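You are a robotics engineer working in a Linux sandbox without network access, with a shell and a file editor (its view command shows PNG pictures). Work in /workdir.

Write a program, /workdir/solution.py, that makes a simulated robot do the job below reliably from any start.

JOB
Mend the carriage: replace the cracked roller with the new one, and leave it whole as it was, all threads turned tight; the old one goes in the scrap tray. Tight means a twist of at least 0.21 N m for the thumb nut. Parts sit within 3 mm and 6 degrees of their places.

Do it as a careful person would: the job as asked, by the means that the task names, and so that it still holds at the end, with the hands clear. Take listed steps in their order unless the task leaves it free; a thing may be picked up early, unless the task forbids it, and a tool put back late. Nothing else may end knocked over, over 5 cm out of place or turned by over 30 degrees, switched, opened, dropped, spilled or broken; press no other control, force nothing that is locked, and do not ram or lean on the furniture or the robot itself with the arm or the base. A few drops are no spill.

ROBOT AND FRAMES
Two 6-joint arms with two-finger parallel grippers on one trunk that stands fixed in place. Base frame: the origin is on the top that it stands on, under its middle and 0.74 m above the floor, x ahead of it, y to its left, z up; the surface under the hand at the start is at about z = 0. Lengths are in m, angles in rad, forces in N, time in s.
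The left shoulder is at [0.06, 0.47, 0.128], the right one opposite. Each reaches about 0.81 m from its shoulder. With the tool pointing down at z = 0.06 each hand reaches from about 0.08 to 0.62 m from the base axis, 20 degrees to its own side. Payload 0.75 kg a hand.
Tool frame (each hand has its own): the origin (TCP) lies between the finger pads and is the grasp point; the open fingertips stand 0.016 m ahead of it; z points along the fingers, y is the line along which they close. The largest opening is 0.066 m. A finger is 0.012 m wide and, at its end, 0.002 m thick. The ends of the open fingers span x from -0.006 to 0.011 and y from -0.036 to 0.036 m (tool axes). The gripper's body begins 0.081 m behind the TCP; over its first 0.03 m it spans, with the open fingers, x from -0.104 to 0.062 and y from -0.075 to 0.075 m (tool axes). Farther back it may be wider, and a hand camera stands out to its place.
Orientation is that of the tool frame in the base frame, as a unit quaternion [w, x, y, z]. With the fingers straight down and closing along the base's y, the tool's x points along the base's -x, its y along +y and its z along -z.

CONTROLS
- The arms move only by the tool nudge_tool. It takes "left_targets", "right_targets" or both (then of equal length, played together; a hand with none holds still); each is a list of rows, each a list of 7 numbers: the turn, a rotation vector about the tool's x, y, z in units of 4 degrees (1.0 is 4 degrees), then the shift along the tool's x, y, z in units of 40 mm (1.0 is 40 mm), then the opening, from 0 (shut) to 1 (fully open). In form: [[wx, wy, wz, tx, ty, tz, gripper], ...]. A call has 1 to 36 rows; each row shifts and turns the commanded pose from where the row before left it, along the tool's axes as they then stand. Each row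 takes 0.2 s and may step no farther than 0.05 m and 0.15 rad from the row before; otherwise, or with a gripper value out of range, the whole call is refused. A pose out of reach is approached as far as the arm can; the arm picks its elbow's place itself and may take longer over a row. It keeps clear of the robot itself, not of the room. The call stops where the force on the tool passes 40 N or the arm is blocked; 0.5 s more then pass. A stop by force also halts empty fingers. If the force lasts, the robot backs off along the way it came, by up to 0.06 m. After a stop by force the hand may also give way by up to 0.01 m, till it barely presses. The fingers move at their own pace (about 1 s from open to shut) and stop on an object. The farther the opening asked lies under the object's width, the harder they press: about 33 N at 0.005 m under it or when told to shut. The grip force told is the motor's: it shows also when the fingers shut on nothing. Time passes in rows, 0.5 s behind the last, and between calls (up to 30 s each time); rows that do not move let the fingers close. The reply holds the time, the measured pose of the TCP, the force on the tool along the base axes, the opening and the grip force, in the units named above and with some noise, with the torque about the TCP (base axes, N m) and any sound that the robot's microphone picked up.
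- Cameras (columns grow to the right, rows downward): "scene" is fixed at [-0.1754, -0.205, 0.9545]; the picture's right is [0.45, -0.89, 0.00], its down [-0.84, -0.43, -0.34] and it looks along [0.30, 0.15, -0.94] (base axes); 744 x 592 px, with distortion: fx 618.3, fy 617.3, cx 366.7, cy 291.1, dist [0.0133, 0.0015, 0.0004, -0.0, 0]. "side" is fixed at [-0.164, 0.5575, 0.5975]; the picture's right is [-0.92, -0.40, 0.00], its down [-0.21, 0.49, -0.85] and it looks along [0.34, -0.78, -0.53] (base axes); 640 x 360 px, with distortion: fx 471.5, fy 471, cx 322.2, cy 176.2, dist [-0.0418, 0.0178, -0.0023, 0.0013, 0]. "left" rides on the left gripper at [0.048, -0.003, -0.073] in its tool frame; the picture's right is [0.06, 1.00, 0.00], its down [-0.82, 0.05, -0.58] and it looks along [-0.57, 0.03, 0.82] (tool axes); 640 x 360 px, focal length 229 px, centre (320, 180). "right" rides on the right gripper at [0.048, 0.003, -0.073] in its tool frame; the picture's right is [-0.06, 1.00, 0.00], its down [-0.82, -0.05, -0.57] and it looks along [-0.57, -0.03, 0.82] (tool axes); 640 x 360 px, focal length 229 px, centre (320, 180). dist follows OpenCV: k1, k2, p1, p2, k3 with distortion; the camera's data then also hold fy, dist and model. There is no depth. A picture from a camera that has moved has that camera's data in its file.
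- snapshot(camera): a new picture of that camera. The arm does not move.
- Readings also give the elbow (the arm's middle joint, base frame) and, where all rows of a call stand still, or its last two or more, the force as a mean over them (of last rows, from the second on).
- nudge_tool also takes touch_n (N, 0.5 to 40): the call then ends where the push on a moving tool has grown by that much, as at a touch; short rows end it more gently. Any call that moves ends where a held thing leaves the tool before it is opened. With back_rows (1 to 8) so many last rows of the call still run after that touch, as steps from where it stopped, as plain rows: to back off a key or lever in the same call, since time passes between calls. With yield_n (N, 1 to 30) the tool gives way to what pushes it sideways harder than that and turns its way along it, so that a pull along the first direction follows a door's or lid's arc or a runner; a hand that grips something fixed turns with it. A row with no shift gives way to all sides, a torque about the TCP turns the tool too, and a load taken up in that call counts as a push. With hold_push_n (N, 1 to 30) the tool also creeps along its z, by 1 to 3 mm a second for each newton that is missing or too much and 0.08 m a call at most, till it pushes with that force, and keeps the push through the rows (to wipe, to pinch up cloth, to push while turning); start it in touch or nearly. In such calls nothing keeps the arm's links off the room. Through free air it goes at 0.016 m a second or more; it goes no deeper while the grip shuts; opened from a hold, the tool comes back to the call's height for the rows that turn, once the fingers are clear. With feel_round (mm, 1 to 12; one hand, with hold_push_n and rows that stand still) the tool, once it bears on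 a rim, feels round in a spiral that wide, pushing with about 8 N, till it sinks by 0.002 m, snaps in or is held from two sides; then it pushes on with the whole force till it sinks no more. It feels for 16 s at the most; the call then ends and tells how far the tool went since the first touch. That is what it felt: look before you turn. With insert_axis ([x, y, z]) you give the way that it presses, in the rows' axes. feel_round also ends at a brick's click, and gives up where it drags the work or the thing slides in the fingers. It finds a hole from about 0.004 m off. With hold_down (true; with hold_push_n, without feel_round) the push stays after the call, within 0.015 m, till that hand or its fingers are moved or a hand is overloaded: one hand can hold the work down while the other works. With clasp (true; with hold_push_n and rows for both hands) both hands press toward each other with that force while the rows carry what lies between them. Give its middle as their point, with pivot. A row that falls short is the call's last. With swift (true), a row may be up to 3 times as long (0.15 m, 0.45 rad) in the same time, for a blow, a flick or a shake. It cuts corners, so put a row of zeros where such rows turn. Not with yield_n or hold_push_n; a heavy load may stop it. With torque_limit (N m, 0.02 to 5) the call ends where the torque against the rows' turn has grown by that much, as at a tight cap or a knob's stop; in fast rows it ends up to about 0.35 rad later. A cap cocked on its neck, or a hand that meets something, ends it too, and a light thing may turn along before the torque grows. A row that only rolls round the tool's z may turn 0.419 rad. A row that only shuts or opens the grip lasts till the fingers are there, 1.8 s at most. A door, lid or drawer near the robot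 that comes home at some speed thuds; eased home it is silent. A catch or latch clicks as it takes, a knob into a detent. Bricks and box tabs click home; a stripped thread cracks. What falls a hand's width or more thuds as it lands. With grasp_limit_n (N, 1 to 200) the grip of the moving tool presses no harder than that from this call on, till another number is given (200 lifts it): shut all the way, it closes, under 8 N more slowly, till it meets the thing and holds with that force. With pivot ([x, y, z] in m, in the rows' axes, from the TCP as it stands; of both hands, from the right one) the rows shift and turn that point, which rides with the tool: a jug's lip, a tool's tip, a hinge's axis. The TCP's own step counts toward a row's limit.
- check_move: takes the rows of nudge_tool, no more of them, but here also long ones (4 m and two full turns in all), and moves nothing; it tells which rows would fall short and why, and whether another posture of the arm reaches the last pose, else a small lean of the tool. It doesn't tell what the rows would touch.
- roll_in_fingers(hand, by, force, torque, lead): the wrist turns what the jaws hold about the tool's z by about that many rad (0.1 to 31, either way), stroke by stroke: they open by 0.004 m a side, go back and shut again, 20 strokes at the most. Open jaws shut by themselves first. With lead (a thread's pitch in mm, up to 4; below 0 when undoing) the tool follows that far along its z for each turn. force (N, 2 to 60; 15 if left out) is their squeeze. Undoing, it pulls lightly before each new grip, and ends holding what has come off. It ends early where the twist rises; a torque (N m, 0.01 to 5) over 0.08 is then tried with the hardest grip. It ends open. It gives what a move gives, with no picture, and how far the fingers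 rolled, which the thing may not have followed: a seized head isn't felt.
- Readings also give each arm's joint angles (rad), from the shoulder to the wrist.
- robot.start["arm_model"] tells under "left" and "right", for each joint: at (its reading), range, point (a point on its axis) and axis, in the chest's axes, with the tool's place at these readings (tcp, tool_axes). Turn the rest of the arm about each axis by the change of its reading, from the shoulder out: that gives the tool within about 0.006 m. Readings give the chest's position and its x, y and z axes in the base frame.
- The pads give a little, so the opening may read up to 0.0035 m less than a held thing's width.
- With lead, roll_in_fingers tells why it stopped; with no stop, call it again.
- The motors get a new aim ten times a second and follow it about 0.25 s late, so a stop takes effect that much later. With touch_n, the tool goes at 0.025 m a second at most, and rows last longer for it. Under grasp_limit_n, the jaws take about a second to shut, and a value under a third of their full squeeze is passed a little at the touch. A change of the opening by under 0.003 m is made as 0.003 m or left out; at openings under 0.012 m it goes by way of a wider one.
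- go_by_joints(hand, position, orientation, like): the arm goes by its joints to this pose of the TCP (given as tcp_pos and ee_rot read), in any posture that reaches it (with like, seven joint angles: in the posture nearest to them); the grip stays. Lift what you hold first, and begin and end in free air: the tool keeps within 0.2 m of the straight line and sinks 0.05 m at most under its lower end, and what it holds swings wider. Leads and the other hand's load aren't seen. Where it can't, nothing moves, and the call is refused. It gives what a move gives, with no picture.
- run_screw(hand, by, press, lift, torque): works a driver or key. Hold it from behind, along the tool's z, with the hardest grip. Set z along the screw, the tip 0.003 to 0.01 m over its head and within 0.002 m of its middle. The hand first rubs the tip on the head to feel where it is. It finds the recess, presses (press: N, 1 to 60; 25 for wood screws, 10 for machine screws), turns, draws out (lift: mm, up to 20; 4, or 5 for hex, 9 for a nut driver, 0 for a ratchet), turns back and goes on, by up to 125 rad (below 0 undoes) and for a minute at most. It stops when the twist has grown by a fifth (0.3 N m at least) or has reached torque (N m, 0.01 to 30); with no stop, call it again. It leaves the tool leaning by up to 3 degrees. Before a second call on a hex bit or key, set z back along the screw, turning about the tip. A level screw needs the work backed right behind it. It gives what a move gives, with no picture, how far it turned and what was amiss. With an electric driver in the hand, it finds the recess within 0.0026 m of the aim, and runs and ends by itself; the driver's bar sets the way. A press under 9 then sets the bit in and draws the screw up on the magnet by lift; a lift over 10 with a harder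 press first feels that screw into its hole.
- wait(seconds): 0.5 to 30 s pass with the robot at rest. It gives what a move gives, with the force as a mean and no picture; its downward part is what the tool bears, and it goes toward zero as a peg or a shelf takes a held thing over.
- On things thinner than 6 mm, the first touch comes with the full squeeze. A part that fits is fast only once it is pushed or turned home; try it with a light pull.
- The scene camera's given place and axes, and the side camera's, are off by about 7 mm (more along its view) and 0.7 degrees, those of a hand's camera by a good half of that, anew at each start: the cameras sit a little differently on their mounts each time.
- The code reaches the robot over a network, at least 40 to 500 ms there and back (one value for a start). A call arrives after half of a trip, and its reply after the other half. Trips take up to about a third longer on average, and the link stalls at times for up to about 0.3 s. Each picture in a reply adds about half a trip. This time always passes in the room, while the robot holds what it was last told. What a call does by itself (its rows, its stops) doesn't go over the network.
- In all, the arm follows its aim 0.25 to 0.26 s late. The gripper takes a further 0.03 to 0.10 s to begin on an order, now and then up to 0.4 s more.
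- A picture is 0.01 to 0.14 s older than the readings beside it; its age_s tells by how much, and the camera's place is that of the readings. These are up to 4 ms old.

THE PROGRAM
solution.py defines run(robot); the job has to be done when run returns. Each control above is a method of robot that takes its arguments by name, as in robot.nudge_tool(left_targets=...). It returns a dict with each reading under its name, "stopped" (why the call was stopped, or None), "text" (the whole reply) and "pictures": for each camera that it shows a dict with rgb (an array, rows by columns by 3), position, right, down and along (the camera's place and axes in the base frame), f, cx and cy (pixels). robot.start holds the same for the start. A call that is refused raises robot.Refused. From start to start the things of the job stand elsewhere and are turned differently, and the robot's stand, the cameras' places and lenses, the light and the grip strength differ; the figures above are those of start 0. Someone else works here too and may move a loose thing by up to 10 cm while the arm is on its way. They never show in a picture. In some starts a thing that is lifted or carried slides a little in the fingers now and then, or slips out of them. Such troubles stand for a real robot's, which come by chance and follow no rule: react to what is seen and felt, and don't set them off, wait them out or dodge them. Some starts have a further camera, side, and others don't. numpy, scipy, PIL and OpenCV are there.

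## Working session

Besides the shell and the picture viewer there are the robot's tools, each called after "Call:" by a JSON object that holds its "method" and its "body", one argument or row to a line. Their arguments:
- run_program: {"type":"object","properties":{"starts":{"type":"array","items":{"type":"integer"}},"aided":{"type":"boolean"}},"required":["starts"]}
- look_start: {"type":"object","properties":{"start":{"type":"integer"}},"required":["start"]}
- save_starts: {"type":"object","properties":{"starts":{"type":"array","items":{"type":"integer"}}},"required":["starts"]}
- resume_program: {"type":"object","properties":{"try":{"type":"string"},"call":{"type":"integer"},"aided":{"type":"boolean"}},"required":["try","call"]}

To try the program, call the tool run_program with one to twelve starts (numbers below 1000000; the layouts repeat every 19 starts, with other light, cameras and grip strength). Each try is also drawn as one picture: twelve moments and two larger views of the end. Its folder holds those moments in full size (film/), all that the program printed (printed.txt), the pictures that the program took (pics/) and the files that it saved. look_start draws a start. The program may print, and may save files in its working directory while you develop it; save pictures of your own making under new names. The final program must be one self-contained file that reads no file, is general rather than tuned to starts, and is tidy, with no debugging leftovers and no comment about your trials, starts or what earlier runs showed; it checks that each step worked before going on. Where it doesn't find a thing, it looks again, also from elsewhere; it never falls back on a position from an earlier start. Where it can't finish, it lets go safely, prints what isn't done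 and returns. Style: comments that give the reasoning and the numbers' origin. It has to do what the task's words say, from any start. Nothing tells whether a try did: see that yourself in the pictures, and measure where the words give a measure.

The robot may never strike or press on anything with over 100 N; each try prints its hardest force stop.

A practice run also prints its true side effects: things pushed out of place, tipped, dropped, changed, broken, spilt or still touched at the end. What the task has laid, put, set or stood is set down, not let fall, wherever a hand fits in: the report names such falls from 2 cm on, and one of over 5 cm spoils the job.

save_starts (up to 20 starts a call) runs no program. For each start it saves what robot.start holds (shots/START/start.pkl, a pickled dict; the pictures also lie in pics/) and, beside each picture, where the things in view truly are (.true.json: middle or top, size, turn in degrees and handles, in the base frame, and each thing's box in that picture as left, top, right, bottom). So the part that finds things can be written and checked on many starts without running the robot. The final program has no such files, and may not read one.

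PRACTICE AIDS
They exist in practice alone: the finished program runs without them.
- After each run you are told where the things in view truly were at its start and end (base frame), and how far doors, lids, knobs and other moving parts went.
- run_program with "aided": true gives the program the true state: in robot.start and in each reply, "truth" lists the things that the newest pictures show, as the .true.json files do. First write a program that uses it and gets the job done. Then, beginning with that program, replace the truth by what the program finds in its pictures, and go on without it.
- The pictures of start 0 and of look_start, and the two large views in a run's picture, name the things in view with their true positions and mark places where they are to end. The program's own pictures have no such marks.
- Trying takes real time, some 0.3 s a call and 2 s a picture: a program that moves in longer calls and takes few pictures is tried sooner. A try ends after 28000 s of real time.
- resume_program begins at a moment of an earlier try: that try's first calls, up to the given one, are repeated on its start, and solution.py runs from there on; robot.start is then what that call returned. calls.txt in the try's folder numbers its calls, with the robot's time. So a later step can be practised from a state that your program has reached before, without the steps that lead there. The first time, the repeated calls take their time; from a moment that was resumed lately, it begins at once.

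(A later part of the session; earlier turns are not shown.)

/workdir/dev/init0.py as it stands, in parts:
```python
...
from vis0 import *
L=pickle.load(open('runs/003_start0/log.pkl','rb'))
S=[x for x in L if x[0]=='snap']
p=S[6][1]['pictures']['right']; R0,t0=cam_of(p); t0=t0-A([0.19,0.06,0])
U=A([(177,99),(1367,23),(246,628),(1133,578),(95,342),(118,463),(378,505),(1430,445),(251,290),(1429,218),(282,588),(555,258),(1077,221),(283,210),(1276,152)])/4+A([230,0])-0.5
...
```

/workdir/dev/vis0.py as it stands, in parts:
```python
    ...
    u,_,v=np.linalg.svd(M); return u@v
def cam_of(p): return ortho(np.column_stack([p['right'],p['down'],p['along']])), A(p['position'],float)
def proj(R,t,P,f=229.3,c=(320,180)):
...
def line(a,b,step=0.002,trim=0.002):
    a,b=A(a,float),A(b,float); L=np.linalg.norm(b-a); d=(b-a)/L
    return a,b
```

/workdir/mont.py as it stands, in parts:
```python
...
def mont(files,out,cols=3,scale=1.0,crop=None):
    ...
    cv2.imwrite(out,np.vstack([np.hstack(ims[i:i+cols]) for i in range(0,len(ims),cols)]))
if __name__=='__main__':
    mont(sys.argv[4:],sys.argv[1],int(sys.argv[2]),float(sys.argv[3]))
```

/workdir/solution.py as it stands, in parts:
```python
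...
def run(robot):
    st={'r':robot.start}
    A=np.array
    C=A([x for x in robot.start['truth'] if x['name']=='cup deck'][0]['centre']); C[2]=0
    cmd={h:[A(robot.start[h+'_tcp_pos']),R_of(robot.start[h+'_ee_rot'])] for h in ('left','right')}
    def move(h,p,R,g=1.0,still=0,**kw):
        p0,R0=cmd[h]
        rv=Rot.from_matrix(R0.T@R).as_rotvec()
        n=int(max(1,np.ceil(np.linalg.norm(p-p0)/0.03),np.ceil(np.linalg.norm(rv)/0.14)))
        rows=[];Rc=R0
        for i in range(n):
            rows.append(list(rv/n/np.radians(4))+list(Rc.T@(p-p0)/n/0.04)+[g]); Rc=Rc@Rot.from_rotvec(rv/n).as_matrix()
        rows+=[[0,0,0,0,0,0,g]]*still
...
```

Call:
{"method": "run_program", "body": {
  "starts": [1,3,5,14],
  "aided": true
}}

```text
start 1: the program ran to its end; ended at 74 s after 49 calls; force stops 0; side effects: none; picture: runs/004_start1/film.png
truly, at the start (base frame, m): roller middle [0.166, 0.1, 0.026], turned -90.0 degrees; roller middle [0.214, 0.1, 0.026], turned -90.0 degrees; roller middle [0.252, -0.097, 0.008], turned -123.0 degrees; roller middle [0.214, 0.02, 0.026], turned -90.0 degrees; cup deck middle [0.19, 0.06, 0.044], turned -90.0 degrees; rubber buffer middle [0.19, 0.13, 0.05], turned -90.0 degrees; rubber buffer middle [0.19, -0.01, 0.05], turned -90.0 degrees; thumb nut middle [0.19, 0.13, 0.065], turned -90.0 degrees; thumb nut middle [0.19, -0.01, 0.065], turned -90.0 degrees; cracked roller middle [0.166, 0.02, 0.026], turned -90.0 degrees; w scrap top [0.288, -0.245, 0.004], turned -67.0 degrees; leaflet middle [0.46, 0.122, 0.133], turned -74.0 degrees; scrap tray middle [0.288, -0.245, 0.013], turned -67.0 degrees; carriage chassis middle [0.19, 0.06, 0.035], turned -90.0 degrees
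truly, at the end (base frame, m): roller middle [0.166, 0.1, 0.026], turned -90.0 degrees; roller middle [0.214, 0.1, 0.026], turned -90.0 degrees; roller middle [0.252, -0.097, 0.008], turned -123.0 degrees; roller middle [0.214, 0.02, 0.026], turned -90.0 degrees; cup deck middle [0.19, 0.06, 0.044], turned -90.0 degrees; rubber buffer middle [0.19, 0.13, 0.05], turned -90.0 degrees; rubber buffer middle [0.19, -0.01, 0.05], turned -90.0 degrees; thumb nut middle [0.19, 0.13, 0.065], turned -90.0 degrees; thumb nut middle [0.19, -0.01, 0.065], turned -90.0 degrees; cracked roller middle [0.166, 0.02, 0.026], turned -90.0 degrees; w scrap top [0.288, -0.245, 0.004], turned -67.0 degrees; scrap tray middle [0.288, -0.245, 0.013], turned -67.0 degrees; leaflet middle [0.46, 0.122, 0.133], turned -74.0 degrees; carriage chassis middle [0.19, 0.06, 0.035], turned -90.0 degrees; green measure body middle [0.28, -0.725, 0.048], turned -102.0 degrees

start 3: the program ran to its end; ended at 80 s after 49 calls; force stops 0; side effects: none; picture: runs/004_start3/film.png
truly, at the start (base frame, m): roller middle [0.166, 0.1, 0.026], turned -90.0 degrees; roller middle [0.214, 0.1, 0.026], turned -90.0 degrees; roller middle [0.082, 0.03, 0.008], turned 119.0 degrees; roller middle [0.214, 0.02, 0.026], turned -90.0 degrees; cup deck middle [0.19, 0.06, 0.044], turned -90.0 degrees; rubber buffer middle [0.19, 0.13, 0.05], turned -90.0 degrees; rubber buffer middle [0.19, -0.01, 0.05], turned -90.0 degrees; thumb nut middle [0.19, 0.13, 0.065], turned -90.0 degrees; thumb nut middle [0.19, -0.01, 0.065], turned -90.0 degrees; cracked roller middle [0.166, 0.02, 0.026], turned -90.0 degrees; w scrap top [0.118, -0.182, 0.004], turned 141.0 degrees; leaflet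 middle [0.435, 0.177, 0.133], turned -103.0 degrees; carriage chassis middle [0.19, 0.06, 0.035], turned -90.0 degrees; scrap tray middle [0.118, -0.182, 0.013], turned 141.0 degrees
truly, at the end (base frame, m): roller middle [0.166, 0.1, 0.026], turned -90.0 degrees; roller middle [0.214, 0.1, 0.026], turned -90.0 degrees; roller middle [0.082, 0.03, 0.008], turned 119.0 degrees; roller middle [0.214, 0.02, 0.026], turned -90.0 degrees; cup deck middle [0.19, 0.06, 0.044], turned -90.0 degrees; rubber buffer middle [0.19, 0.13, 0.05], turned -90.0 degrees; rubber buffer middle [0.19, -0.01, 0.05], turned -90.0 degrees; thumb nut middle [0.19, 0.13, 0.065], turned -90.0 degrees; thumb nut middle [0.19, -0.01, 0.065], turned -90.0 degrees; cracked roller middle [0.166, 0.02, 0.026], turned -90.0 degrees; w scrap top [0.118, -0.182, 0.004], turned 141.0 degrees; leaflet middle [0.435, 0.177, 0.133], turned -103.0 degrees; scrap tray middle [0.118, -0.182, 0.013], turned 141.0 degrees; carriage chassis middle [0.19, 0.06, 0.035], turned -90.0 degrees; green measure body middle [0.28, -0.725, 0.048], turned -102.0 degrees

start 5: the program ran to its end; ended at 72 s after 49 calls; force stops 0; side effects: none; picture: runs/004_start5/film.png
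truly, at the start (base frame, m): roller middle [0.166, 0.05, 0.026], turned -90.0 degrees; roller middle [0.214, 0.05, 0.026], turned -90.0 degrees; roller middle [0.173, -0.246, 0.008], turned -166.0 degrees; roller middle [0.214, -0.03, 0.026], turned -90.0 degrees; cup deck middle [0.19, 0.01, 0.044], turned -90.0 degrees; rubber buffer middle [0.19, 0.08, 0.05], turned -90.0 degrees; rubber buffer middle [0.19, -0.06, 0.05], turned -90.0 degrees; thumb nut middle [0.19, 0.08, 0.065], turned -90.0 degrees; thumb nut middle [0.19, -0.06, 0.065], turned -90.0 degrees; cracked roller middle [0.166, -0.03, 0.026], turned -90.0 degrees; w scrap top [0.256, -0.372, 0.004], turned -90.0 degrees; leaflet middle [0.389, -0.004, 0.133], turned -79.0 degrees; carriage chassis middle [0.19, 0.01, 0.035], turned -90.0 degrees; scrap tray middle [0.256, -0.372, 0.013], turned -90.0 degrees; green measure body middle [0.28, -0.775, 0.048], turned -102.0 degrees
truly, at the end (base frame, m): roller middle [0.166, 0.05, 0.026], turned -90.0 degrees; roller middle [0.214, 0.05, 0.026], turned -90.0 degrees; roller middle [0.173, -0.246, 0.008], turned -166.0 degrees; roller middle [0.214, -0.03, 0.026], turned -90.0 degrees; cup deck middle [0.19, 0.01, 0.044], turned -90.0 degrees; rubber buffer middle [0.19, 0.08, 0.05], turned -90.0 degrees; rubber buffer middle [0.19, -0.06, 0.05], turned -90.0 degrees; thumb nut middle [0.19, 0.08, 0.065], turned -90.0 degrees; thumb nut middle [0.19, -0.06, 0.065], turned -90.0 degrees; cracked roller middle [0.166, -0.03, 0.026], turned -90.0 degrees; w scrap top [0.256, -0.372, 0.004], turned -90.0 degrees; scrap tray middle [0.256, -0.372, 0.013], turned -90.0 degrees; leaflet middle [0.389, -0.004, 0.133], turned -79.0 degrees; carriage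 chassis middle [0.19, 0.01, 0.035], turned -90.0 degrees

start 14: the program ran to its end; ended at 66 s after 49 calls; force stops 0; side effects: none; picture: runs/004_start14/film.png
truly, at the start (base frame, m): roller middle [0.166, 0.0, 0.026], turned -90.0 degrees; roller middle [0.214, 0.0, 0.026], turned -90.0 degrees; roller middle [0.3, -0.067, 0.008], turned -153.0 degrees; roller middle [0.214, -0.08, 0.026], turned -90.0 degrees; cup deck middle [0.19, -0.04, 0.044], turned -90.0 degrees; rubber buffer middle [0.19, 0.03, 0.05], turned -90.0 degrees; rubber buffer middle [0.19, -0.11, 0.05], turned -90.0 degrees; thumb nut middle [0.19, 0.03, 0.065], turned -90.0 degrees; thumb nut middle [0.19, -0.11, 0.065], turned -90.0 degrees; cracked roller middle [0.166, -0.08, 0.026], turned -90.0 degrees; w scrap top [0.129, -0.244, 0.004], turned 74.0 degrees; carriage chassis middle [0.19, -0.04, 0.035], turned -90.0 degrees; leaflet middle [0.501, -0.107, 0.133], turned -95.0 degrees; scrap tray middle [0.129, -0.244, 0.013], turned 74.0 degrees
truly, at the end (base frame, m): roller middle [0.166, 0.0, 0.026], turned -90.0 degrees; roller middle [0.214, 0.0, 0.026], turned -90.0 degrees; roller middle [0.3, -0.067, 0.008], turned -153.0 degrees; roller middle [0.214, -0.08, 0.026], turned -90.0 degrees; cup deck middle [0.19, -0.04, 0.044], turned -90.0 degrees; rubber buffer middle [0.19, 0.03, 0.05], turned -90.0 degrees; rubber buffer middle [0.19, -0.11, 0.05], turned -90.0 degrees; thumb nut middle [0.19, 0.03, 0.065], turned -90.0 degrees; thumb nut middle [0.19, -0.11, 0.065], turned -90.0 degrees; cracked roller middle [0.166, -0.08, 0.026], turned -90.0 degrees; w scrap top [0.129, -0.244, 0.004], turned 74.0 degrees; scrap tray middle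 [0.129, -0.244, 0.013], turned 74.0 degrees; leaflet middle [0.501, -0.107, 0.133], turned -95.0 degrees; carriage chassis middle [0.19, -0.04, 0.035], turned -90.0 degrees
```

```bash
cd /workdir; python3 - <<'EOF'
import cv2, numpy as np
g=lambda x:(255*(x/255.)**0.55).astype(np.uint8)
im=g(cv2.imread('runs/003_start0/pics/069_right.png'))
im=cv2.resize(im[100:],None,fx=3,fy=3,interpolation=cv2.INTER_CUBIC)
for x in range(0,640,40): cv2.putText(im,str(x),(x*3,12),0,0.4,(0,0,255),1); cv2.line(im,(x*3,0),(x*3,20),(0,0,255))
for y in range(100,360,20): cv2.putText(im,str(y),(960,(y-100)*3),0,0.4,(0,0,255),1); cv2.line(im,(940,(y-100)*3),(960,(y-100)*3),(0,0,255))
cv2.imwrite('view/a.png',im)
EOF
```

```text
(no output)
```

View /workdir/view/a.png

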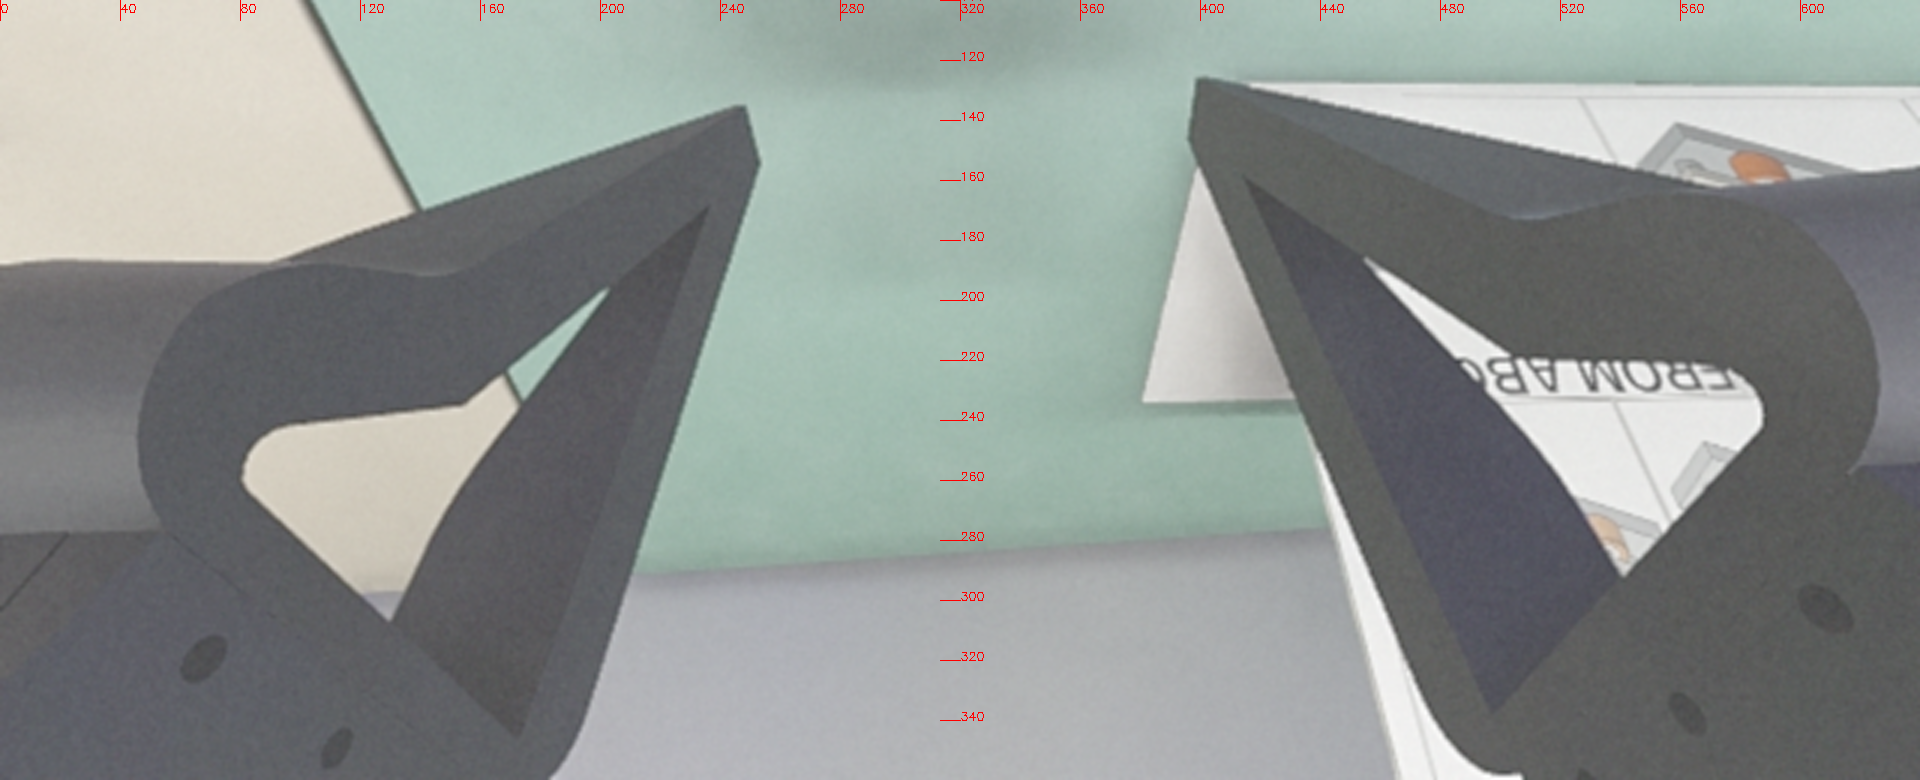

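```bash
cd /workdir; cat > dev/vis1.py <<'EOF'
import numpy as np, cv2, pickle
from scipy.spatial.transform import Rotation as Rot
from scipy.optimize import least_squares
from scipy.ndimage import gaussian_filter1d, uniform_filter1d
A=np.array
def pose(R=np.eye(3),p=(0,0,0)):
    T=np.eye(4); T[:3,:3]=R; T[:3,3]=p; return T
def inv(T): return pose(T[:3,:3].T,-T[:3,:3].T@T[:3,3])
def app(T,P): return np.asarray(P)@T[:3,:3].T+T[:3,3]
def twist(x): return pose(Rot.from_rotvec(x[:3]).as_matrix(),x[3:6])
def untwist(T): return np.r_[Rot.from_matrix(T[:3,:3]).as_rotvec(),T[:3,3]]
def reading(r,h):
    q=r[h+'_ee_rot']; return pose(Rot.from_quat([q[1],q[2],q[3],q[0]]).as_matrix(),r[h+'_tcp_pos'])
MOUNT={'left':pose(Rot.from_rotvec(np.radians([-28.06,-26.49,83.65])).as_matrix(),[0.0476,-0.0029,-0.0735]),
       'right':pose(Rot.from_rotvec(np.radians([-26.86,-28.56,90.25])).as_matrix(),[0.0476,0.0029,-0.0735])}
class Pic:
    def __init__(s,d):
        s.rgb=d['rgb'].astype(np.float32); s.f=d['f']; s.c=A([d['cx'],d['cy']])-0.5
        u,_,v=np.linalg.svd(np.column_stack([d['right'],d['down'],d['along']])); s.given=pose(u@v,d['position'])
        L=np.log(cv2.GaussianBlur(s.rgb,(0,0),0.8)+5)
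        a,b=L[...,0]-L[...,1],L[...,2]-L[...,1]
        g=(a<-0.04)&(a+b<-0.1)&(L[...,1]>3.7)
        s.ref=A([np.median(a[g]),np.median(b[g]),np.median(L[...,1][g])])
        s.a,s.b,s.l=a-s.ref[0],b-s.ref[1],L[...,1]-s.ref[2]
        s.table=np.exp(-0.5*((s.a/0.09)**2+(s.b/0.09)**2)).astype(np.float32)
        s.blue=(np.clip((s.b-0.12)/0.12,0,1)*np.clip((s.b-s.a-0.02)/0.1,0,1)).astype(np.float32)
    def px(s,Q): return Q[...,:2]/np.maximum(Q[...,2:],1e-3)*s.f+s.c
    def inside(s,uv,m=2): return (uv[...,0]>m)&(uv[...,1]>m)&(uv[...,0]<s.rgb.shape[1]-1-m)&(uv[...,1]<s.rgb.shape[0]-1-m)
def at(img,uv):
    uv=uv.astype(np.float32); sh=uv.shape[:-1]; uv=uv.reshape(len(uv),-1,2)
    return cv2.remap(img,uv[...,0],uv[...,1],cv2.INTER_LINEAR,borderMode=cv2.BORDER_REPLICATE).reshape(sh+img.shape[2:])
def hidden(P,eye,boxes,cyls):
    d=eye-P; d=np.where(np.abs(d)<1e-9,1e-9,d); out=np.zeros(len(P),bool)
    for lo,hi in boxes:
        t1,t2=(A(lo)-P)/d,(A(hi)-P)/d
        out|=np.maximum(np.minimum(t1,t2).max(1),0.005)<np.minimum(np.maximum(t1,t2).min(1),1)
    for x,y,r,z0,z1 in cyls:
        o=P[:,:2]-(x,y); a=(d[:,:2]**2).sum(1); b=(o*d[:,:2]).sum(1); q=b*b-a*((o*o).sum(1)-r*r); w=np.sqrt(np.maximum(q,0))
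        ta,tb=(z0-P[:,2])/d[:,2],(z1-P[:,2])/d[:,2]
        out|=(q>0)&(np.maximum(np.maximum((-b-w)/a,np.minimum(ta,tb)),0.005)<np.minimum(np.minimum((-b+w)/a,np.maximum(ta,tb)),1))
    return out
def edge_offsets(pic,uv,n,reach,side=None):
    """offset along n of the edge; side = map that is high inside and low outside"""
    s=np.arange(-reach-4,reach+4.01,0.5)
    pts=uv[:,None]+n[:,None]*s[:,None]
    col=at(pic.rgb,pts)
    g=np.linalg.norm(gaussian_filter1d(col,1.6,axis=1,order=1),axis=2)*2
    ok=np.abs(s)<=reach
    q=np.ones(len(uv))
    if side is not None:
        m=uniform_filter1d(at(side,pts),5,axis=1); step=np.zeros_like(m); step[:,5:-5]=(m[:,:-10]-m[:,10:])/2
        step=np.where(ok,step,-1); k0=step.argmax(1); q=step.max(1)
        g2=np.where(np.abs(np.arange(len(s))-k0[:,None])<=3,g,0)
    else: g2=np.where(ok,g,0)
    k=np.clip(g2.argmax(1),1,len(s)-2); i=np.arange(len(uv)); a,b,c=g[i,k-1],g[i,k],g[i,k+1]
    peak=(b>=a)&(b>=c)
    return s[k]+0.25*(a-c)/np.minimum(a-2*b+c,-1e-6)*peak, np.where(peak,b,0), q
def normals(pic,T,P,D):
    uv=pic.px(app(T,P)); t=pic.px(app(T,P+1e-4*D))-uv; t/=np.linalg.norm(t,axis=1,keepdims=True)+1e-12
    return uv,np.column_stack([-t[:,1],t[:,0]])
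EOF
cat > dev/jig1.py <<'EOF'
import sys; sys.path.insert(0,'dev')
from vis1 import *
import glob
G0=dict(a=.0495,b=.0993,h=.006,c=.0117,d=.1214,e=.004,dw=.0237,dl=.087,dz=.043,cw=.033,cl=.083,cz=.016,rr=.015,rz=.035,nr=.014,nz=.073,br=.019,bz=.057,cr=.029,cuz=.052)
def seg(p,q,n,zt,zb,eye):
    p,q=A(p,float),A(q,float); d=(q-p)/np.linalg.norm(q-p); out=A([d[1],-d[0]])
    z=zb if (eye[:2]-p)@out>0 else zt
    t=np.linspace(0.04,0.96,n)[:,None]
    return np.c_[p+(q-p)*t,np.full(n,z)],np.tile(np.r_[d,0],(n,1))
def rect(w,l,zt,zb,eye,n=(24,48)):
    c=[(-w,-l),(w,-l),(w,l),(-w,l)]
    return [seg(c[i],c[(i+1)%4],n[i%2],zt,zb,eye) for i in range(4)]
def circ(x,y,r,z,n=40):
    t=np.arange(n)*2*np.pi/n
    return np.c_[x+r*np.cos(t),y+r*np.sin(t),np.full(n,z)],np.c_[-np.sin(t),np.cos(t),0*t]
def model(g,eye):
    E=[]
    for P,D in rect(g['a'],g['b'],g['h'],0,eye,(30,50)): E.append(('jig',P,D))
    for s in(1,-1):
        c=A([(g['c'],g['b']+.002),(g['c'],g['d']),(-g['c'],g['d']),(-g['c'],g['b']+.002)])*s
        for i in range(3): E.append(('jig',*seg(c[i],c[i+1],7,g['e'],0,eye)))
    for P,D in rect(g['dw'],g['dl'],g['dz'],g['dz']-.007,eye): E.append(('deck',P,D))
    for P,D in rect(g['cw'],g['cl'],g['cz'],g['cz'],eye): E.append(('chas',P,D))
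    for x in(-.024,.024):
        for y in(-.04,.04): E.append(('roll',*circ(x,y,g['rr'],g['rz'])))
    for y in(-.07,.07): E.append(('nut',*circ(0,y,g['nr'],g['nz']))); E.append(('buf',*circ(0,y,g['br'],g['bz'])))
    E.append(('cup',*circ(0,0,g['cr'],g['cuz'])))
    return np.concatenate([[k]*len(P) for k,P,D in E]),np.vstack([e[1] for e in E]),np.vstack([e[2] for e in E])
def solids(k,m=0.002):
    B=[];Cy=[]
    if k in('jig','chas','roll'): B.append(((-.024-m,-.087-m,.036),(.024+m,.087+m,.043)))
    if k=='jig': B+= [((-.04,-.09,.007),(.04,.09,.016))]
    if k in('jig','chas'): Cy+=[(x,y,.015+m,.016,.035) for x in(-.024,.024) for y in(-.04,.04)]
    if k!='nut': Cy+=[(0,y,.014+m,.058,.073) for y in(-.07,.07)]
    if k not in('nut','buf'): Cy+=[(0,y,.019+m,.036,.057) for y in(-.07,.07)]
    if k not in('nut','buf','cup'): Cy+=[(0,0,.029+m,.036,.052)]
    return B,Cy
def fmask(pic,h,op):
    m=np.zeros(pic.rgb.shape[:2],np.uint8)
    for s in(1,-1):
        y=op/2
        P=A([(.011,y-.002,.019),(.011,y+.004,.019),(.014,y+.028,-.02),(.014,y+.09,-.03),(-.03,y+.09,-.06),(-.01,y-.002,-.05),(-.006,y-.002,.019)])*(1,s,1)
        cv2.fillPoly(m,[pic.px(app(inv(MOUNT[h]),P)).astype(np.int32)],1)
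    dark=(cv2.GaussianBlur(pic.rgb,(0,0),1).max(2)<np.exp(pic.ref[2])*0.62)
    return cv2.dilate((cv2.dilate(m,np.ones((25,25)))&dark).astype(np.uint8),np.ones((9,9)))
def visible(pic,T,K,P,fm,m=0.002):
    eye=inv(T)[:3,3]; v=np.ones(len(P),bool)
    for k in set(K): v[K==k]=~hidden(P[K==k],eye,*solids(k,m))
    v&=~((K=='jig')&(np.abs(P[:,0])<.014)&(np.abs(P[:,1])<.1005))
    uv=pic.px(app(T,P)); return v&pic.inside(uv,4)&(at(fm.astype(np.float32),uv[:,None])[:,0]<0.1)
def coarse(pic,T,fm):
    side=pic.blue-pic.table; side[fm>0]=0; best=(-1e9,None)
    side=cv2.copyMakeBorder(cv2.GaussianBlur(side,(0,0),1.5),200,200,200,200,cv2.BORDER_CONSTANT)
    for x in [(rx,ry,rz,0,0,dz) for rx in np.radians(np.arange(-9,9.1,1.5)) for ry in np.radians(np.arange(-9,9.1,1.5)) for rz in np.radians((-3,0,3)) for dz in(-.01,0,.01)]:
        T2=twist(A(x))@T
        if best[1] is None:
            K,P,D=model(G0,inv(T)[:3,3]); v=(K=='jig')&~hidden(P,inv(T)[:3,3],*solids('jig')); P,D=P[v],D[v]; N=np.c_[D[:,1],-D[:,0],0*D[:,0]]
        f=lambda Q:side[tuple(np.clip((pic.px(app(T2,Q))+200.5).astype(int),0,(1039,759))[:,::-1].T)].sum()
        sc=f(P-N*.004)-f(P+N*.004)
        if sc>best[0]: best=(sc,T2)
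    return best[1]
def measure(pic,T,g,fm,reach,kinds):
    eye=inv(T)[:3,3]; K,P,D=model(g,eye); v=visible(pic,T,K,P,fm)&np.isin(K,kinds); idx=np.where(v)[0]
    uv,n=normals(pic,T,P[v],D[v])
    o,s,q=edge_offsets(pic,uv,n,reach); j=K[v]=='jig'
    o[j],s[j],q[j]=edge_offsets(pic,uv[j],n[j],reach,pic.blue-pic.table)
    ok=(q>0.4)&(s>2.5)
    return eye,idx[ok],(uv+n*o[:,None])[ok],n[ok]
def resid(pic,T,g,M):
    eye,idx,uv,n=M; P=model(g,eye)[1][idx]
    return ((pic.px(app(T,P))-uv)*n).sum(1)
ALL=['jig','deck','chas','roll','nut','buf','cup']
def fit(pic,T,g,fm,steps):
    for reach,kinds in steps:
        M=measure(pic,T,g,fm,reach,kinds); P=model(g,M[0])[1][M[1]]
        f=lambda x:np.r_[((pic.px(app(twist(x)@T,P))-M[2])*M[3]).sum(1),x[:3]*10,x[3:]*30]
        T=twist(least_squares(f,np.zeros(6),loss='cauchy',f_scale=reach/6,x_scale=[.01]*3+[.002]*3).x)@T
    return T,M
def load():
    V=[]
    for d in sorted(glob.glob('runs/004_*')):
        C,st,L=pickle.load(open(d+'/log.pkl','rb'))
        for x in L:
            if x[0]!='snap': continue
            h=list(x[1]['pictures'])[0]
            if h=='scene': continue
            V.append(dict(run=d,h=h,C=C,r=x[2],d=x[1]['pictures'][h]))
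    return V
if __name__=='__main__':
    V=load(); ims=[]
    for v in V:
        pic=Pic(v['d']); fm=fmask(pic,v['h'],v['r'][v['h']+'_opening'])
        T=inv(pic.given)@pose(p=v['C']); T=coarse(pic,T,fm)
        T,M=fit(pic,T,G0,fm,[(15,['jig']),(8,['jig']),(4,['jig']),(3,ALL),(2,ALL)])
        v['T']=T; v['fm']=fm; r=resid(pic,T,G0,M); v['n']=len(r); v['med']=np.median(np.abs(r))
        im=v['d']['rgb'][...,::-1].copy()
        for u,e in zip(M[2],r): cv2.circle(im,tuple(np.round(u).astype(int)),1,(0,0,255) if abs(e)<0.7 else (255,0,255),-1)
        ims.append(im)
    print([(v['n'],round(v['med'],2)) for v in V].__repr__().replace('np.float64',''))
    pickle.dump(V,open('dev/V.pkl','wb'))
    sys.path.insert(0,'.'); from mont import mont
    mont(ims[0:11]+ims[22:23],'view/a.png',3)
EOF
time python3 dev/jig1.py
```

```text
[(384, (0.33)), (328, (0.4)), (316, (0.34)), (259, (0.37)), (295, (0.36)), (263, (0.41)), (415, (0.4)), (314, (0.41)), (331, (0.36)), (171, (0.28)), (199, (0.27)), (415, (0.32)), (377, (0.47)), (343, (0.42)), (291, (0.32)), (319, (0.49)), (305, (0.37)), (431, (0.36)), (303, (0.36)), (308, (0.34)), (148, (0.15)), (188, (0.25)), (385, (0.31)), (335, (0.45)), (335, (0.47)), (259, (0.45)), (291, (0.49)), (246, (0.37)), (414, (0.42)), (308, (0.45)), (295, (0.38)), (176, (0.19)), (192, (0.22)), (397, (0.31)), (269, (0.32)), (308, (0.35)), (264, (0.36)), (282, (0.37)), (287, (0.4)), (409, (0.32)), (288, (0.34)), (311, (0.45)), (162, (0.18)), (214, (0.22)), (368, (0.33)), (322, (0.25)), (314, (0.25)), (262, (0.31)), (282, (0.31)), (259, (0.39)), (391, (0.38)), (289, (0.39)), (290, (0.35)), (162, (0.19)), (223, (0.26)), (431, (0.31)), (383, (0.42)), (350, (0.51)), (299, (0.33)), (321, (0.5)), (316, (0.37)), (457, (0.42)), (310, (0.43)), (319, (0.36)), (149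, (0.19)), (186, (0.21)), (379, (0.28)), (212, (0.58)), (315, (0.41)), (258, (0.36)), (304, (0.48)), (292, (0.37)), (417, (0.39)), (312, (0.37)), (292, (0.34)), (162, (0.16)), (185, (0.19)), (401, (0.35)), (355, (0.34)), (329, (0.3)), (324, (0.32)), (289, (0.35)), (320, (0.4)), (429, (0.38)), (312, (0.42)), (304, (0.3)), (170, (0.13)), (193, (0.17))]
real	0m17.331s
user	0m15.866s
sys	0m0.736s
```

View /workdir/view/a.png

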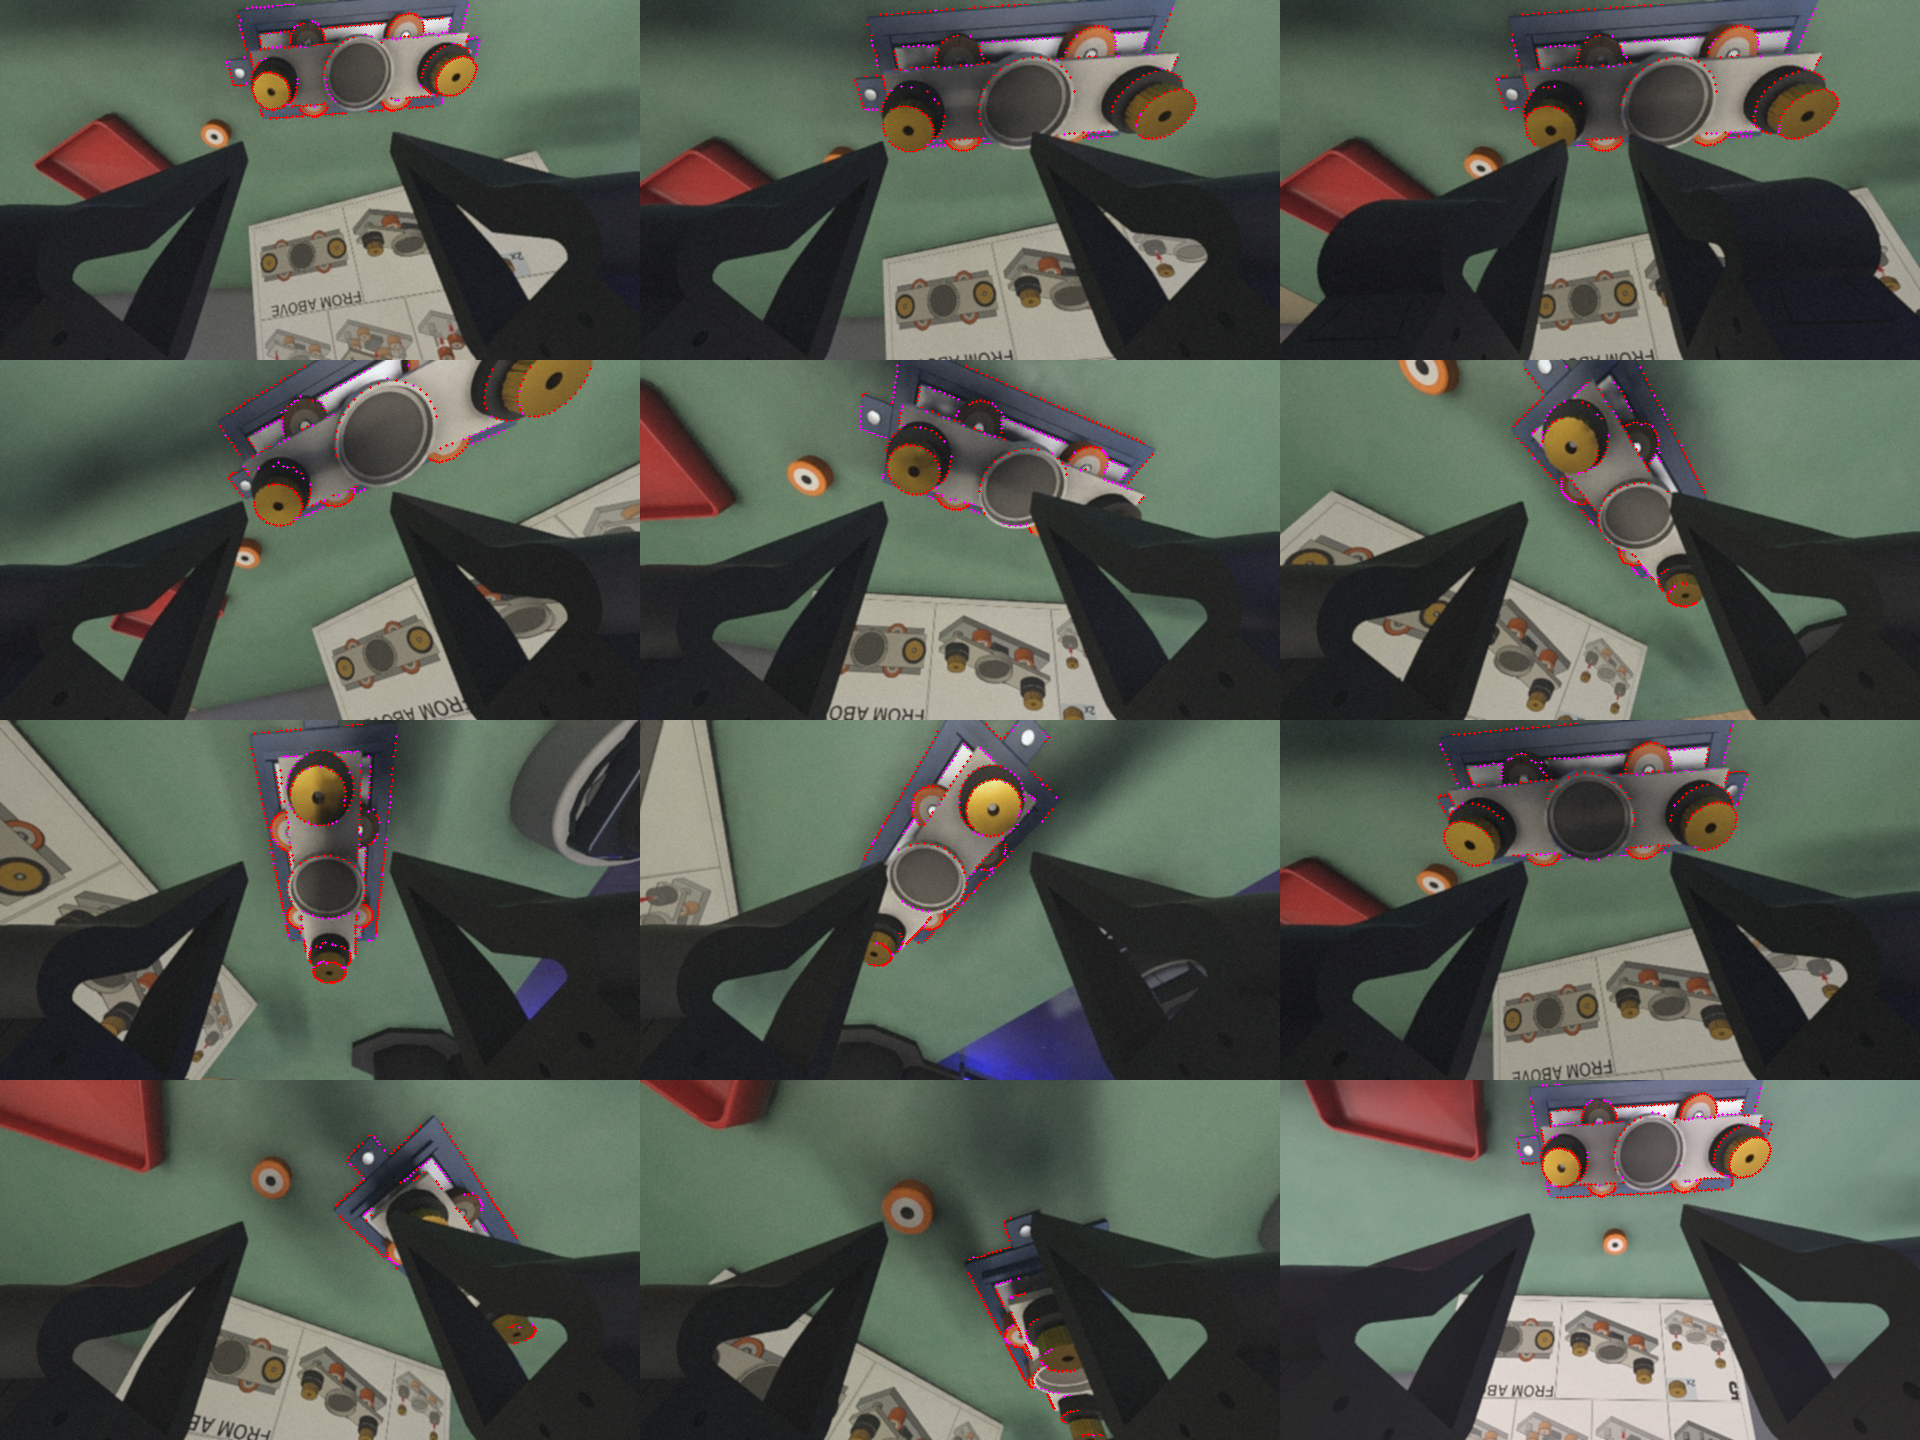

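```bash
cd /workdir; cat > dev/ba1.py <<'EOF'
import sys; sys.path.insert(0,'dev')
from jig1 import *
V=pickle.load(open('dev/V.pkl','rb'))
for v in V: v['pic']=Pic(v['d'])
g=dict(G0); keys=[k for k in g if k not in('nz',)]
for it in range(4):
    H=np.zeros((len(keys),)*2); b=np.zeros(len(keys)); allr=[];allk=[]
    for v in V:
        pic=v['pic']; T,M=fit(pic,v['T'],g,v['fm'],[(2,ALL)]); v['T']=T
        r=resid(pic,T,g,M); allr.append(r); allk.append(model(g,M[0])[0][M[1]])
        Jp=np.column_stack([(resid(pic,twist(np.eye(6)[i]*1e-5)@T,g,M)-r)/1e-5 for i in range(6)])
        Jg=np.column_stack([(resid(pic,T,{**g,k:g[k]+1e-5},M)-r)/1e-5 for k in keys])
        w=1/(1+(r/0.4)**2); 
        Hp=Jp.T@(Jp*w[:,None]); Hx=Jp.T@(Jg*w[:,None]); S=Jg-Jp@np.linalg.solve(Hp,Hx)
        H+=S.T@(S*w[:,None]); b+=S.T@(w*r)
    dx=-np.linalg.solve(H+np.eye(len(keys))*1e4,b)*1.3
    for k,d in zip(keys,dx): g[k]+=d
    r=np.concatenate(allr); K=np.concatenate(allk)
    print({k:round(float(x)*1000,2) for k,x in g.items()}, {str(k):round(float(np.median(np.abs(r[K==k]))),2) for k in set(K)})
for v in V:
    del v['pic']
pickle.dump((g,V),open('dev/V2.pkl','wb'))
np.set_printoptions(suppress=True,precision=1,linewidth=200)
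for v in V[:44]:
    cam=pose(p=v['C'])@inv(v['T']); tool=cam@inv(MOUNT[v['h']]); rd=reading(v['r'],v['h'])
    print(v['run'][-3:],v['h'][0],'dp',(tool[:3,3]-rd[:3,3])*1000,'dr',np.degrees(Rot.from_matrix(tool[:3,:3]@rd[:3,:3].T).as_rotvec()), np.round(v['r'][v['h']+'_joint angles'],2).tolist())
EOF
time python3 dev/ba1.py
```

```text
{'a': 50.0, 'b': 99.87, 'h': 5.98, 'c': 12.05, 'd': 121.9, 'e': 3.95, 'dw': 23.79, 'dl': 86.85, 'dz': 43.31, 'cw': 32.43, 'cl': 82.62, 'cz': 17.3, 'rr': 14.96, 'rz': 34.22, 'nr': 13.94, 'nz': 73.0, 'br': 18.93, 'bz': 56.87, 'cr': 29.0, 'cuz': 51.95} {'jig': 0.28, 'chas': 1.04, 'cup': 0.2, 'roll': 0.5, 'buf': 0.27, 'deck': 0.42, 'nut': 0.24}
{'a': 50.17, 'b': 100.13, 'h': 5.59, 'c': 12.13, 'd': 122.1, 'e': 3.72, 'dw': 23.84, 'dl': 86.89, 'dz': 43.25, 'cw': 32.4, 'cl': 82.7, 'cz': 17.22, 'rr': 14.98, 'rz': 34.02, 'nr': 13.92, 'nz': 73.0, 'br': 18.92, 'bz': 56.86, 'cr': 29.0, 'cuz': 51.96} {'jig': 0.13, 'chas': 0.19, 'cup': 0.23, 'roll': 0.21, 'buf': 0.2, 'deck': 0.3, 'nut': 0.21}
{'a': 50.19, 'b': 100.18, 'h': 5.52, 'c': 12.16, 'd': 122.15, 'e': 3.62, 'dw': 23.85, 'dl': 86.9, 'dz': 43.22, 'cw': 32.4, 'cl': 82.71, 'cz': 17.21, 'rr': 14.99, 'rz': 33.98, 'nr': 13.92, 'nz': 73.0, 'br': 18.92, 'bz': 56.86, 'cr': 29.0, 'cuz': 51.95} {'jig': 0.12, 'chas': 0.15, 'cup': 0.22, 'roll': 0.2, 'buf': 0.18, 'deck': 0.28, 'nut': 0.2}
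{'a': 50.19, 'b': 100.18, 'h': 5.51, 'c': 12.17, 'd': 122.16, 'e': 3.6, 'dw': 23.86, 'dl': 86.91, 'dz': 43.21, 'cw': 32.4, 'cl': 82.71, 'cz': 17.21, 'rr': 14.99, 'rz': 33.97, 'nr': 13.92, 'nz': 73.0, 'br': 18.92, 'bz': 56.86, 'cr': 29.0, 'cuz': 51.95} {'jig': 0.11, 'chas': 0.15, 'cup': 0.23, 'roll': 0.19, 'buf': 0.18, 'deck': 0.28, 'nut': 0.2}
rt1 r dp [-5.7  7.7  6.3] dr [ 1.2 -3.5 -0.6] [1.31, 0.56, 0.0, 0.93, -0.01, 1.66, 1.31]
rt1 r dp [-6.5  8.   6.6] dr [ 1.1 -3.5  0.1] [1.31, 0.54, 0.0, 1.16, -0.01, 1.46, 1.31]
rt1 r dp [-6.3  8.   6.4] dr [ 1.2 -3.5  0. ] [1.31, 0.53, 0.0, 1.18, -0.01, 1.45, 1.31]
rt1 r dp [-5.6  9.3  6.4] dr [ 1.1 -3.6  0. ] [1.31, 0.53, 0.0, 1.18, -0.01, 1.45, 1.7]
rt1 r dp [-6.6  6.8  6.4] dr [ 1.4 -3.3  0.1] [1.31, 0.53, 0.0, 1.17, -0.01, 1.46, 0.92]
rt1 r dp [-5.8  4.9  6.4] dr [ 1.5 -3.1  0. ] [1.31, 0.53, 0.0, 1.17, -0.01, 1.46, 0.31]
rt1 r dp [-4.1  3.7  6.6] dr [ 1.4 -2.8 -0. ] [1.31, 0.53, 0.0, 1.17, -0.01, 1.46, -0.26]
rt1 r dp [-1.8  4.   6.5] dr [ 0.9 -2.5 -0. ] [1.31, 0.53, 0.0, 1.17, -0.02, 1.45, -0.98]
rt1 r dp [-7.3  8.1  6.7] dr [ 1.4 -3.6 -0.6] [1.32, 0.75, 0.0, 0.77, -0.01, 1.64, 1.32]
rt1 r dp [-4.2  4.5  6.2] dr [ 1.1 -3.1  0.6] [1.19, 0.27, 0.0, 1.57, -0.01, 1.31, 0.39]
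rt1 r dp [-4.9  3.   6.6] dr [ 0.9 -2.8  1.1] [1.17, 0.27, 0.0, 1.78, -0.01, 1.08, -0.04]
rt1 l dp [ 3.4  4.6 -6. ] dr [1.1 0.8 0.2] [1.24, 0.11, 0.0, 1.6, -0.0, 1.44, 1.23]
rt1 l dp [ 3.6  4.6 -5.8] dr [1.2 0.7 0.2] [1.23, 0.12, 0.0, 1.75, -0.0, 1.25, 1.23]
rt1 l dp [ 3.5  4.6 -6.1] dr [1.2 0.8 0.2] [1.23, 0.12, 0.0, 1.76, -0.01, 1.25, 1.23]
rt1 l dp [ 3.   5.2 -6. ] dr [1.  0.8 0.2] [1.23, 0.12, 0.0, 1.76, -0.01, 1.25, 1.63]
rt1 l dp [ 3.9  4.  -6. ] dr [1.3 0.8 0.1] [1.23, 0.12, 0.0, 1.76, -0.01, 1.25, 0.84]
rt1 l dp [ 3.3  3.  -6. ] dr [1.3 0.4 0.1] [1.23, 0.12, 0.0, 1.76, -0.01, 1.25, 0.24]
rt1 l dp [ 2.8  2.2 -6.1] dr [1.4 0.4 0.2] [1.23, 0.12, 0.0, 1.76, -0.0, 1.25, -0.34]
rt1 l dp [ 2.   1.9 -6.1] dr [1.2 0.2 0.2] [1.23, 0.12, 0.0, 1.76, -0.01, 1.25, -1.07]
rt1 l dp [ 3.5  4.6 -5.7] dr [1.1 0.7 0.3] [1.26, 0.27, 0.0, 1.56, -0.01, 1.31, 1.26]
rt1 l dp [ 3.2  3.6 -6. ] dr [1.2 0.9 0.1] [1.04, -0.08, 0.0, 2.02, -0.0, 1.2, 0.24]
rt1 l dp [ 2.7  3.6 -4.8] dr [1.3 0.5 0.3] [1.01, -0.04, 0.0, 2.2, -0.0, 0.96, -0.18]
t14 r dp [-1.4  3.9  4.1] dr [ 0.6 -2.3  0.6] [1.24, 0.18, 0.0, 1.51, -0.01, 1.46, 1.24]
t14 r dp [-1.8  4.   4.1] dr [ 0.6 -2.4  0.9] [1.24, 0.18, 0.0, 1.68, -0.01, 1.28, 1.24]
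t14 r dp [-1.8  4.   4.2] dr [ 0.6 -2.3  1. ] [1.24, 0.18, 0.0, 1.68, -0.01, 1.28, 1.24]
t14 r dp [-2.7  3.9  4.2] dr [ 0.5 -2.3  1. ] [1.24, 0.19, 0.0, 1.68, -0.01, 1.28, 1.64]
t14 r dp [-0.7  4.6  4.2] dr [ 0.5 -2.5  1.1] [1.24, 0.19, 0.0, 1.68, -0.01, 1.28, 0.86]
t14 r dp [0.4 5.9 4.4] dr [ 0.6 -2.7  0.9] [1.24, 0.19, 0.0, 1.68, -0.01, 1.28, 0.26]
t14 r dp [0.3 7.  4.1] dr [ 1.  -2.8  1. ] [1.24, 0.19, 0.0, 1.68, -0.01, 1.28, -0.32]
t14 r dp [-0.6  9.   4.1] dr [ 1.  -2.7  1. ] [1.24, 0.19, 0.0, 1.68, -0.01, 1.28, -1.04]
t14 r dp [-2.4  4.7  4.2] dr [ 0.5 -2.3  0.8] [1.27, 0.34, 0.0, 1.46, -0.01, 1.35, 1.27]
t14 r dp [2.  3.6 4.2] dr [ 0.2 -2.7  1.2] [1.07, -0.02, 0.0, 1.96, -0.01, 1.21, 0.27]
t14 r dp [1.1 4.1 5.5] dr [ 0.  -2.9  1.4] [1.04, 0.01, 0.0, 2.14, -0.01, 0.98, -0.16]
t14 l dp [ 4.1 -9.1 -1. ] dr [-0.6 -4.5 -3.4] [1.3, 0.45, 0.0, 1.09, -0.0, 1.6, 1.3]
t14 l dp [ 3.4 -9.5 -1.1] dr [-0.5 -4.5 -4.2] [1.3, 0.45, 0.0, 1.29, -0.0, 1.41, 1.3]
t14 l dp [ 3.4 -9.3 -1. ] dr [-0.4 -4.6 -4.3] [1.3, 0.45, 0.0, 1.3, -0.0, 1.4, 1.3]
t14 l dp [ 3.4 -6.8 -1. ] dr [-0.4 -4.5 -4.2] [1.3, 0.45, 0.0, 1.3, -0.0, 1.4, 1.69]
t14 l dp [  2.3 -11.7  -1.1] dr [-0.7 -4.6 -4.3] [1.3, 0.45, 0.0, 1.3, -0.0, 1.4, 0.9]
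t14 l dp [ -0.5 -14.   -1.4] dr [-0.9 -4.6 -4.2] [1.3, 0.45, 0.0, 1.3, -0.0, 1.4, 0.3]
t14 l dp [ -3.8 -14.3  -1.9] dr [-1.  -4.3 -4.2] [1.3, 0.45, 0.0, 1.3, -0.0, 1.4, -0.27]
t14 l dp [ -7.6 -12.   -1.8] dr [-1.  -4.1 -4.2] [1.3, 0.44, 0.0, 1.3, -0.0, 1.4, -1.0]
t14 l dp [ 2.4 -9.7 -0.9] dr [-0.6 -4.5 -3.7] [1.32, 0.62, 0.0, 0.98, -0.0, 1.53, 1.31]
t14 l dp [  3.1 -12.1  -1.1] dr [-0.2 -4.4 -4.8] [1.16, 0.2, 0.0, 1.67, -0.0, 1.27, 0.37]
t14 l dp [ -0.5 -12.9  -0.8] dr [-0.4 -4.3 -5.6] [1.14, 0.21, 0.0, 1.87, 0.0, 1.04, -0.06]
real	0m16.119s
user	0m15.082s
sys	0m0.946s
```

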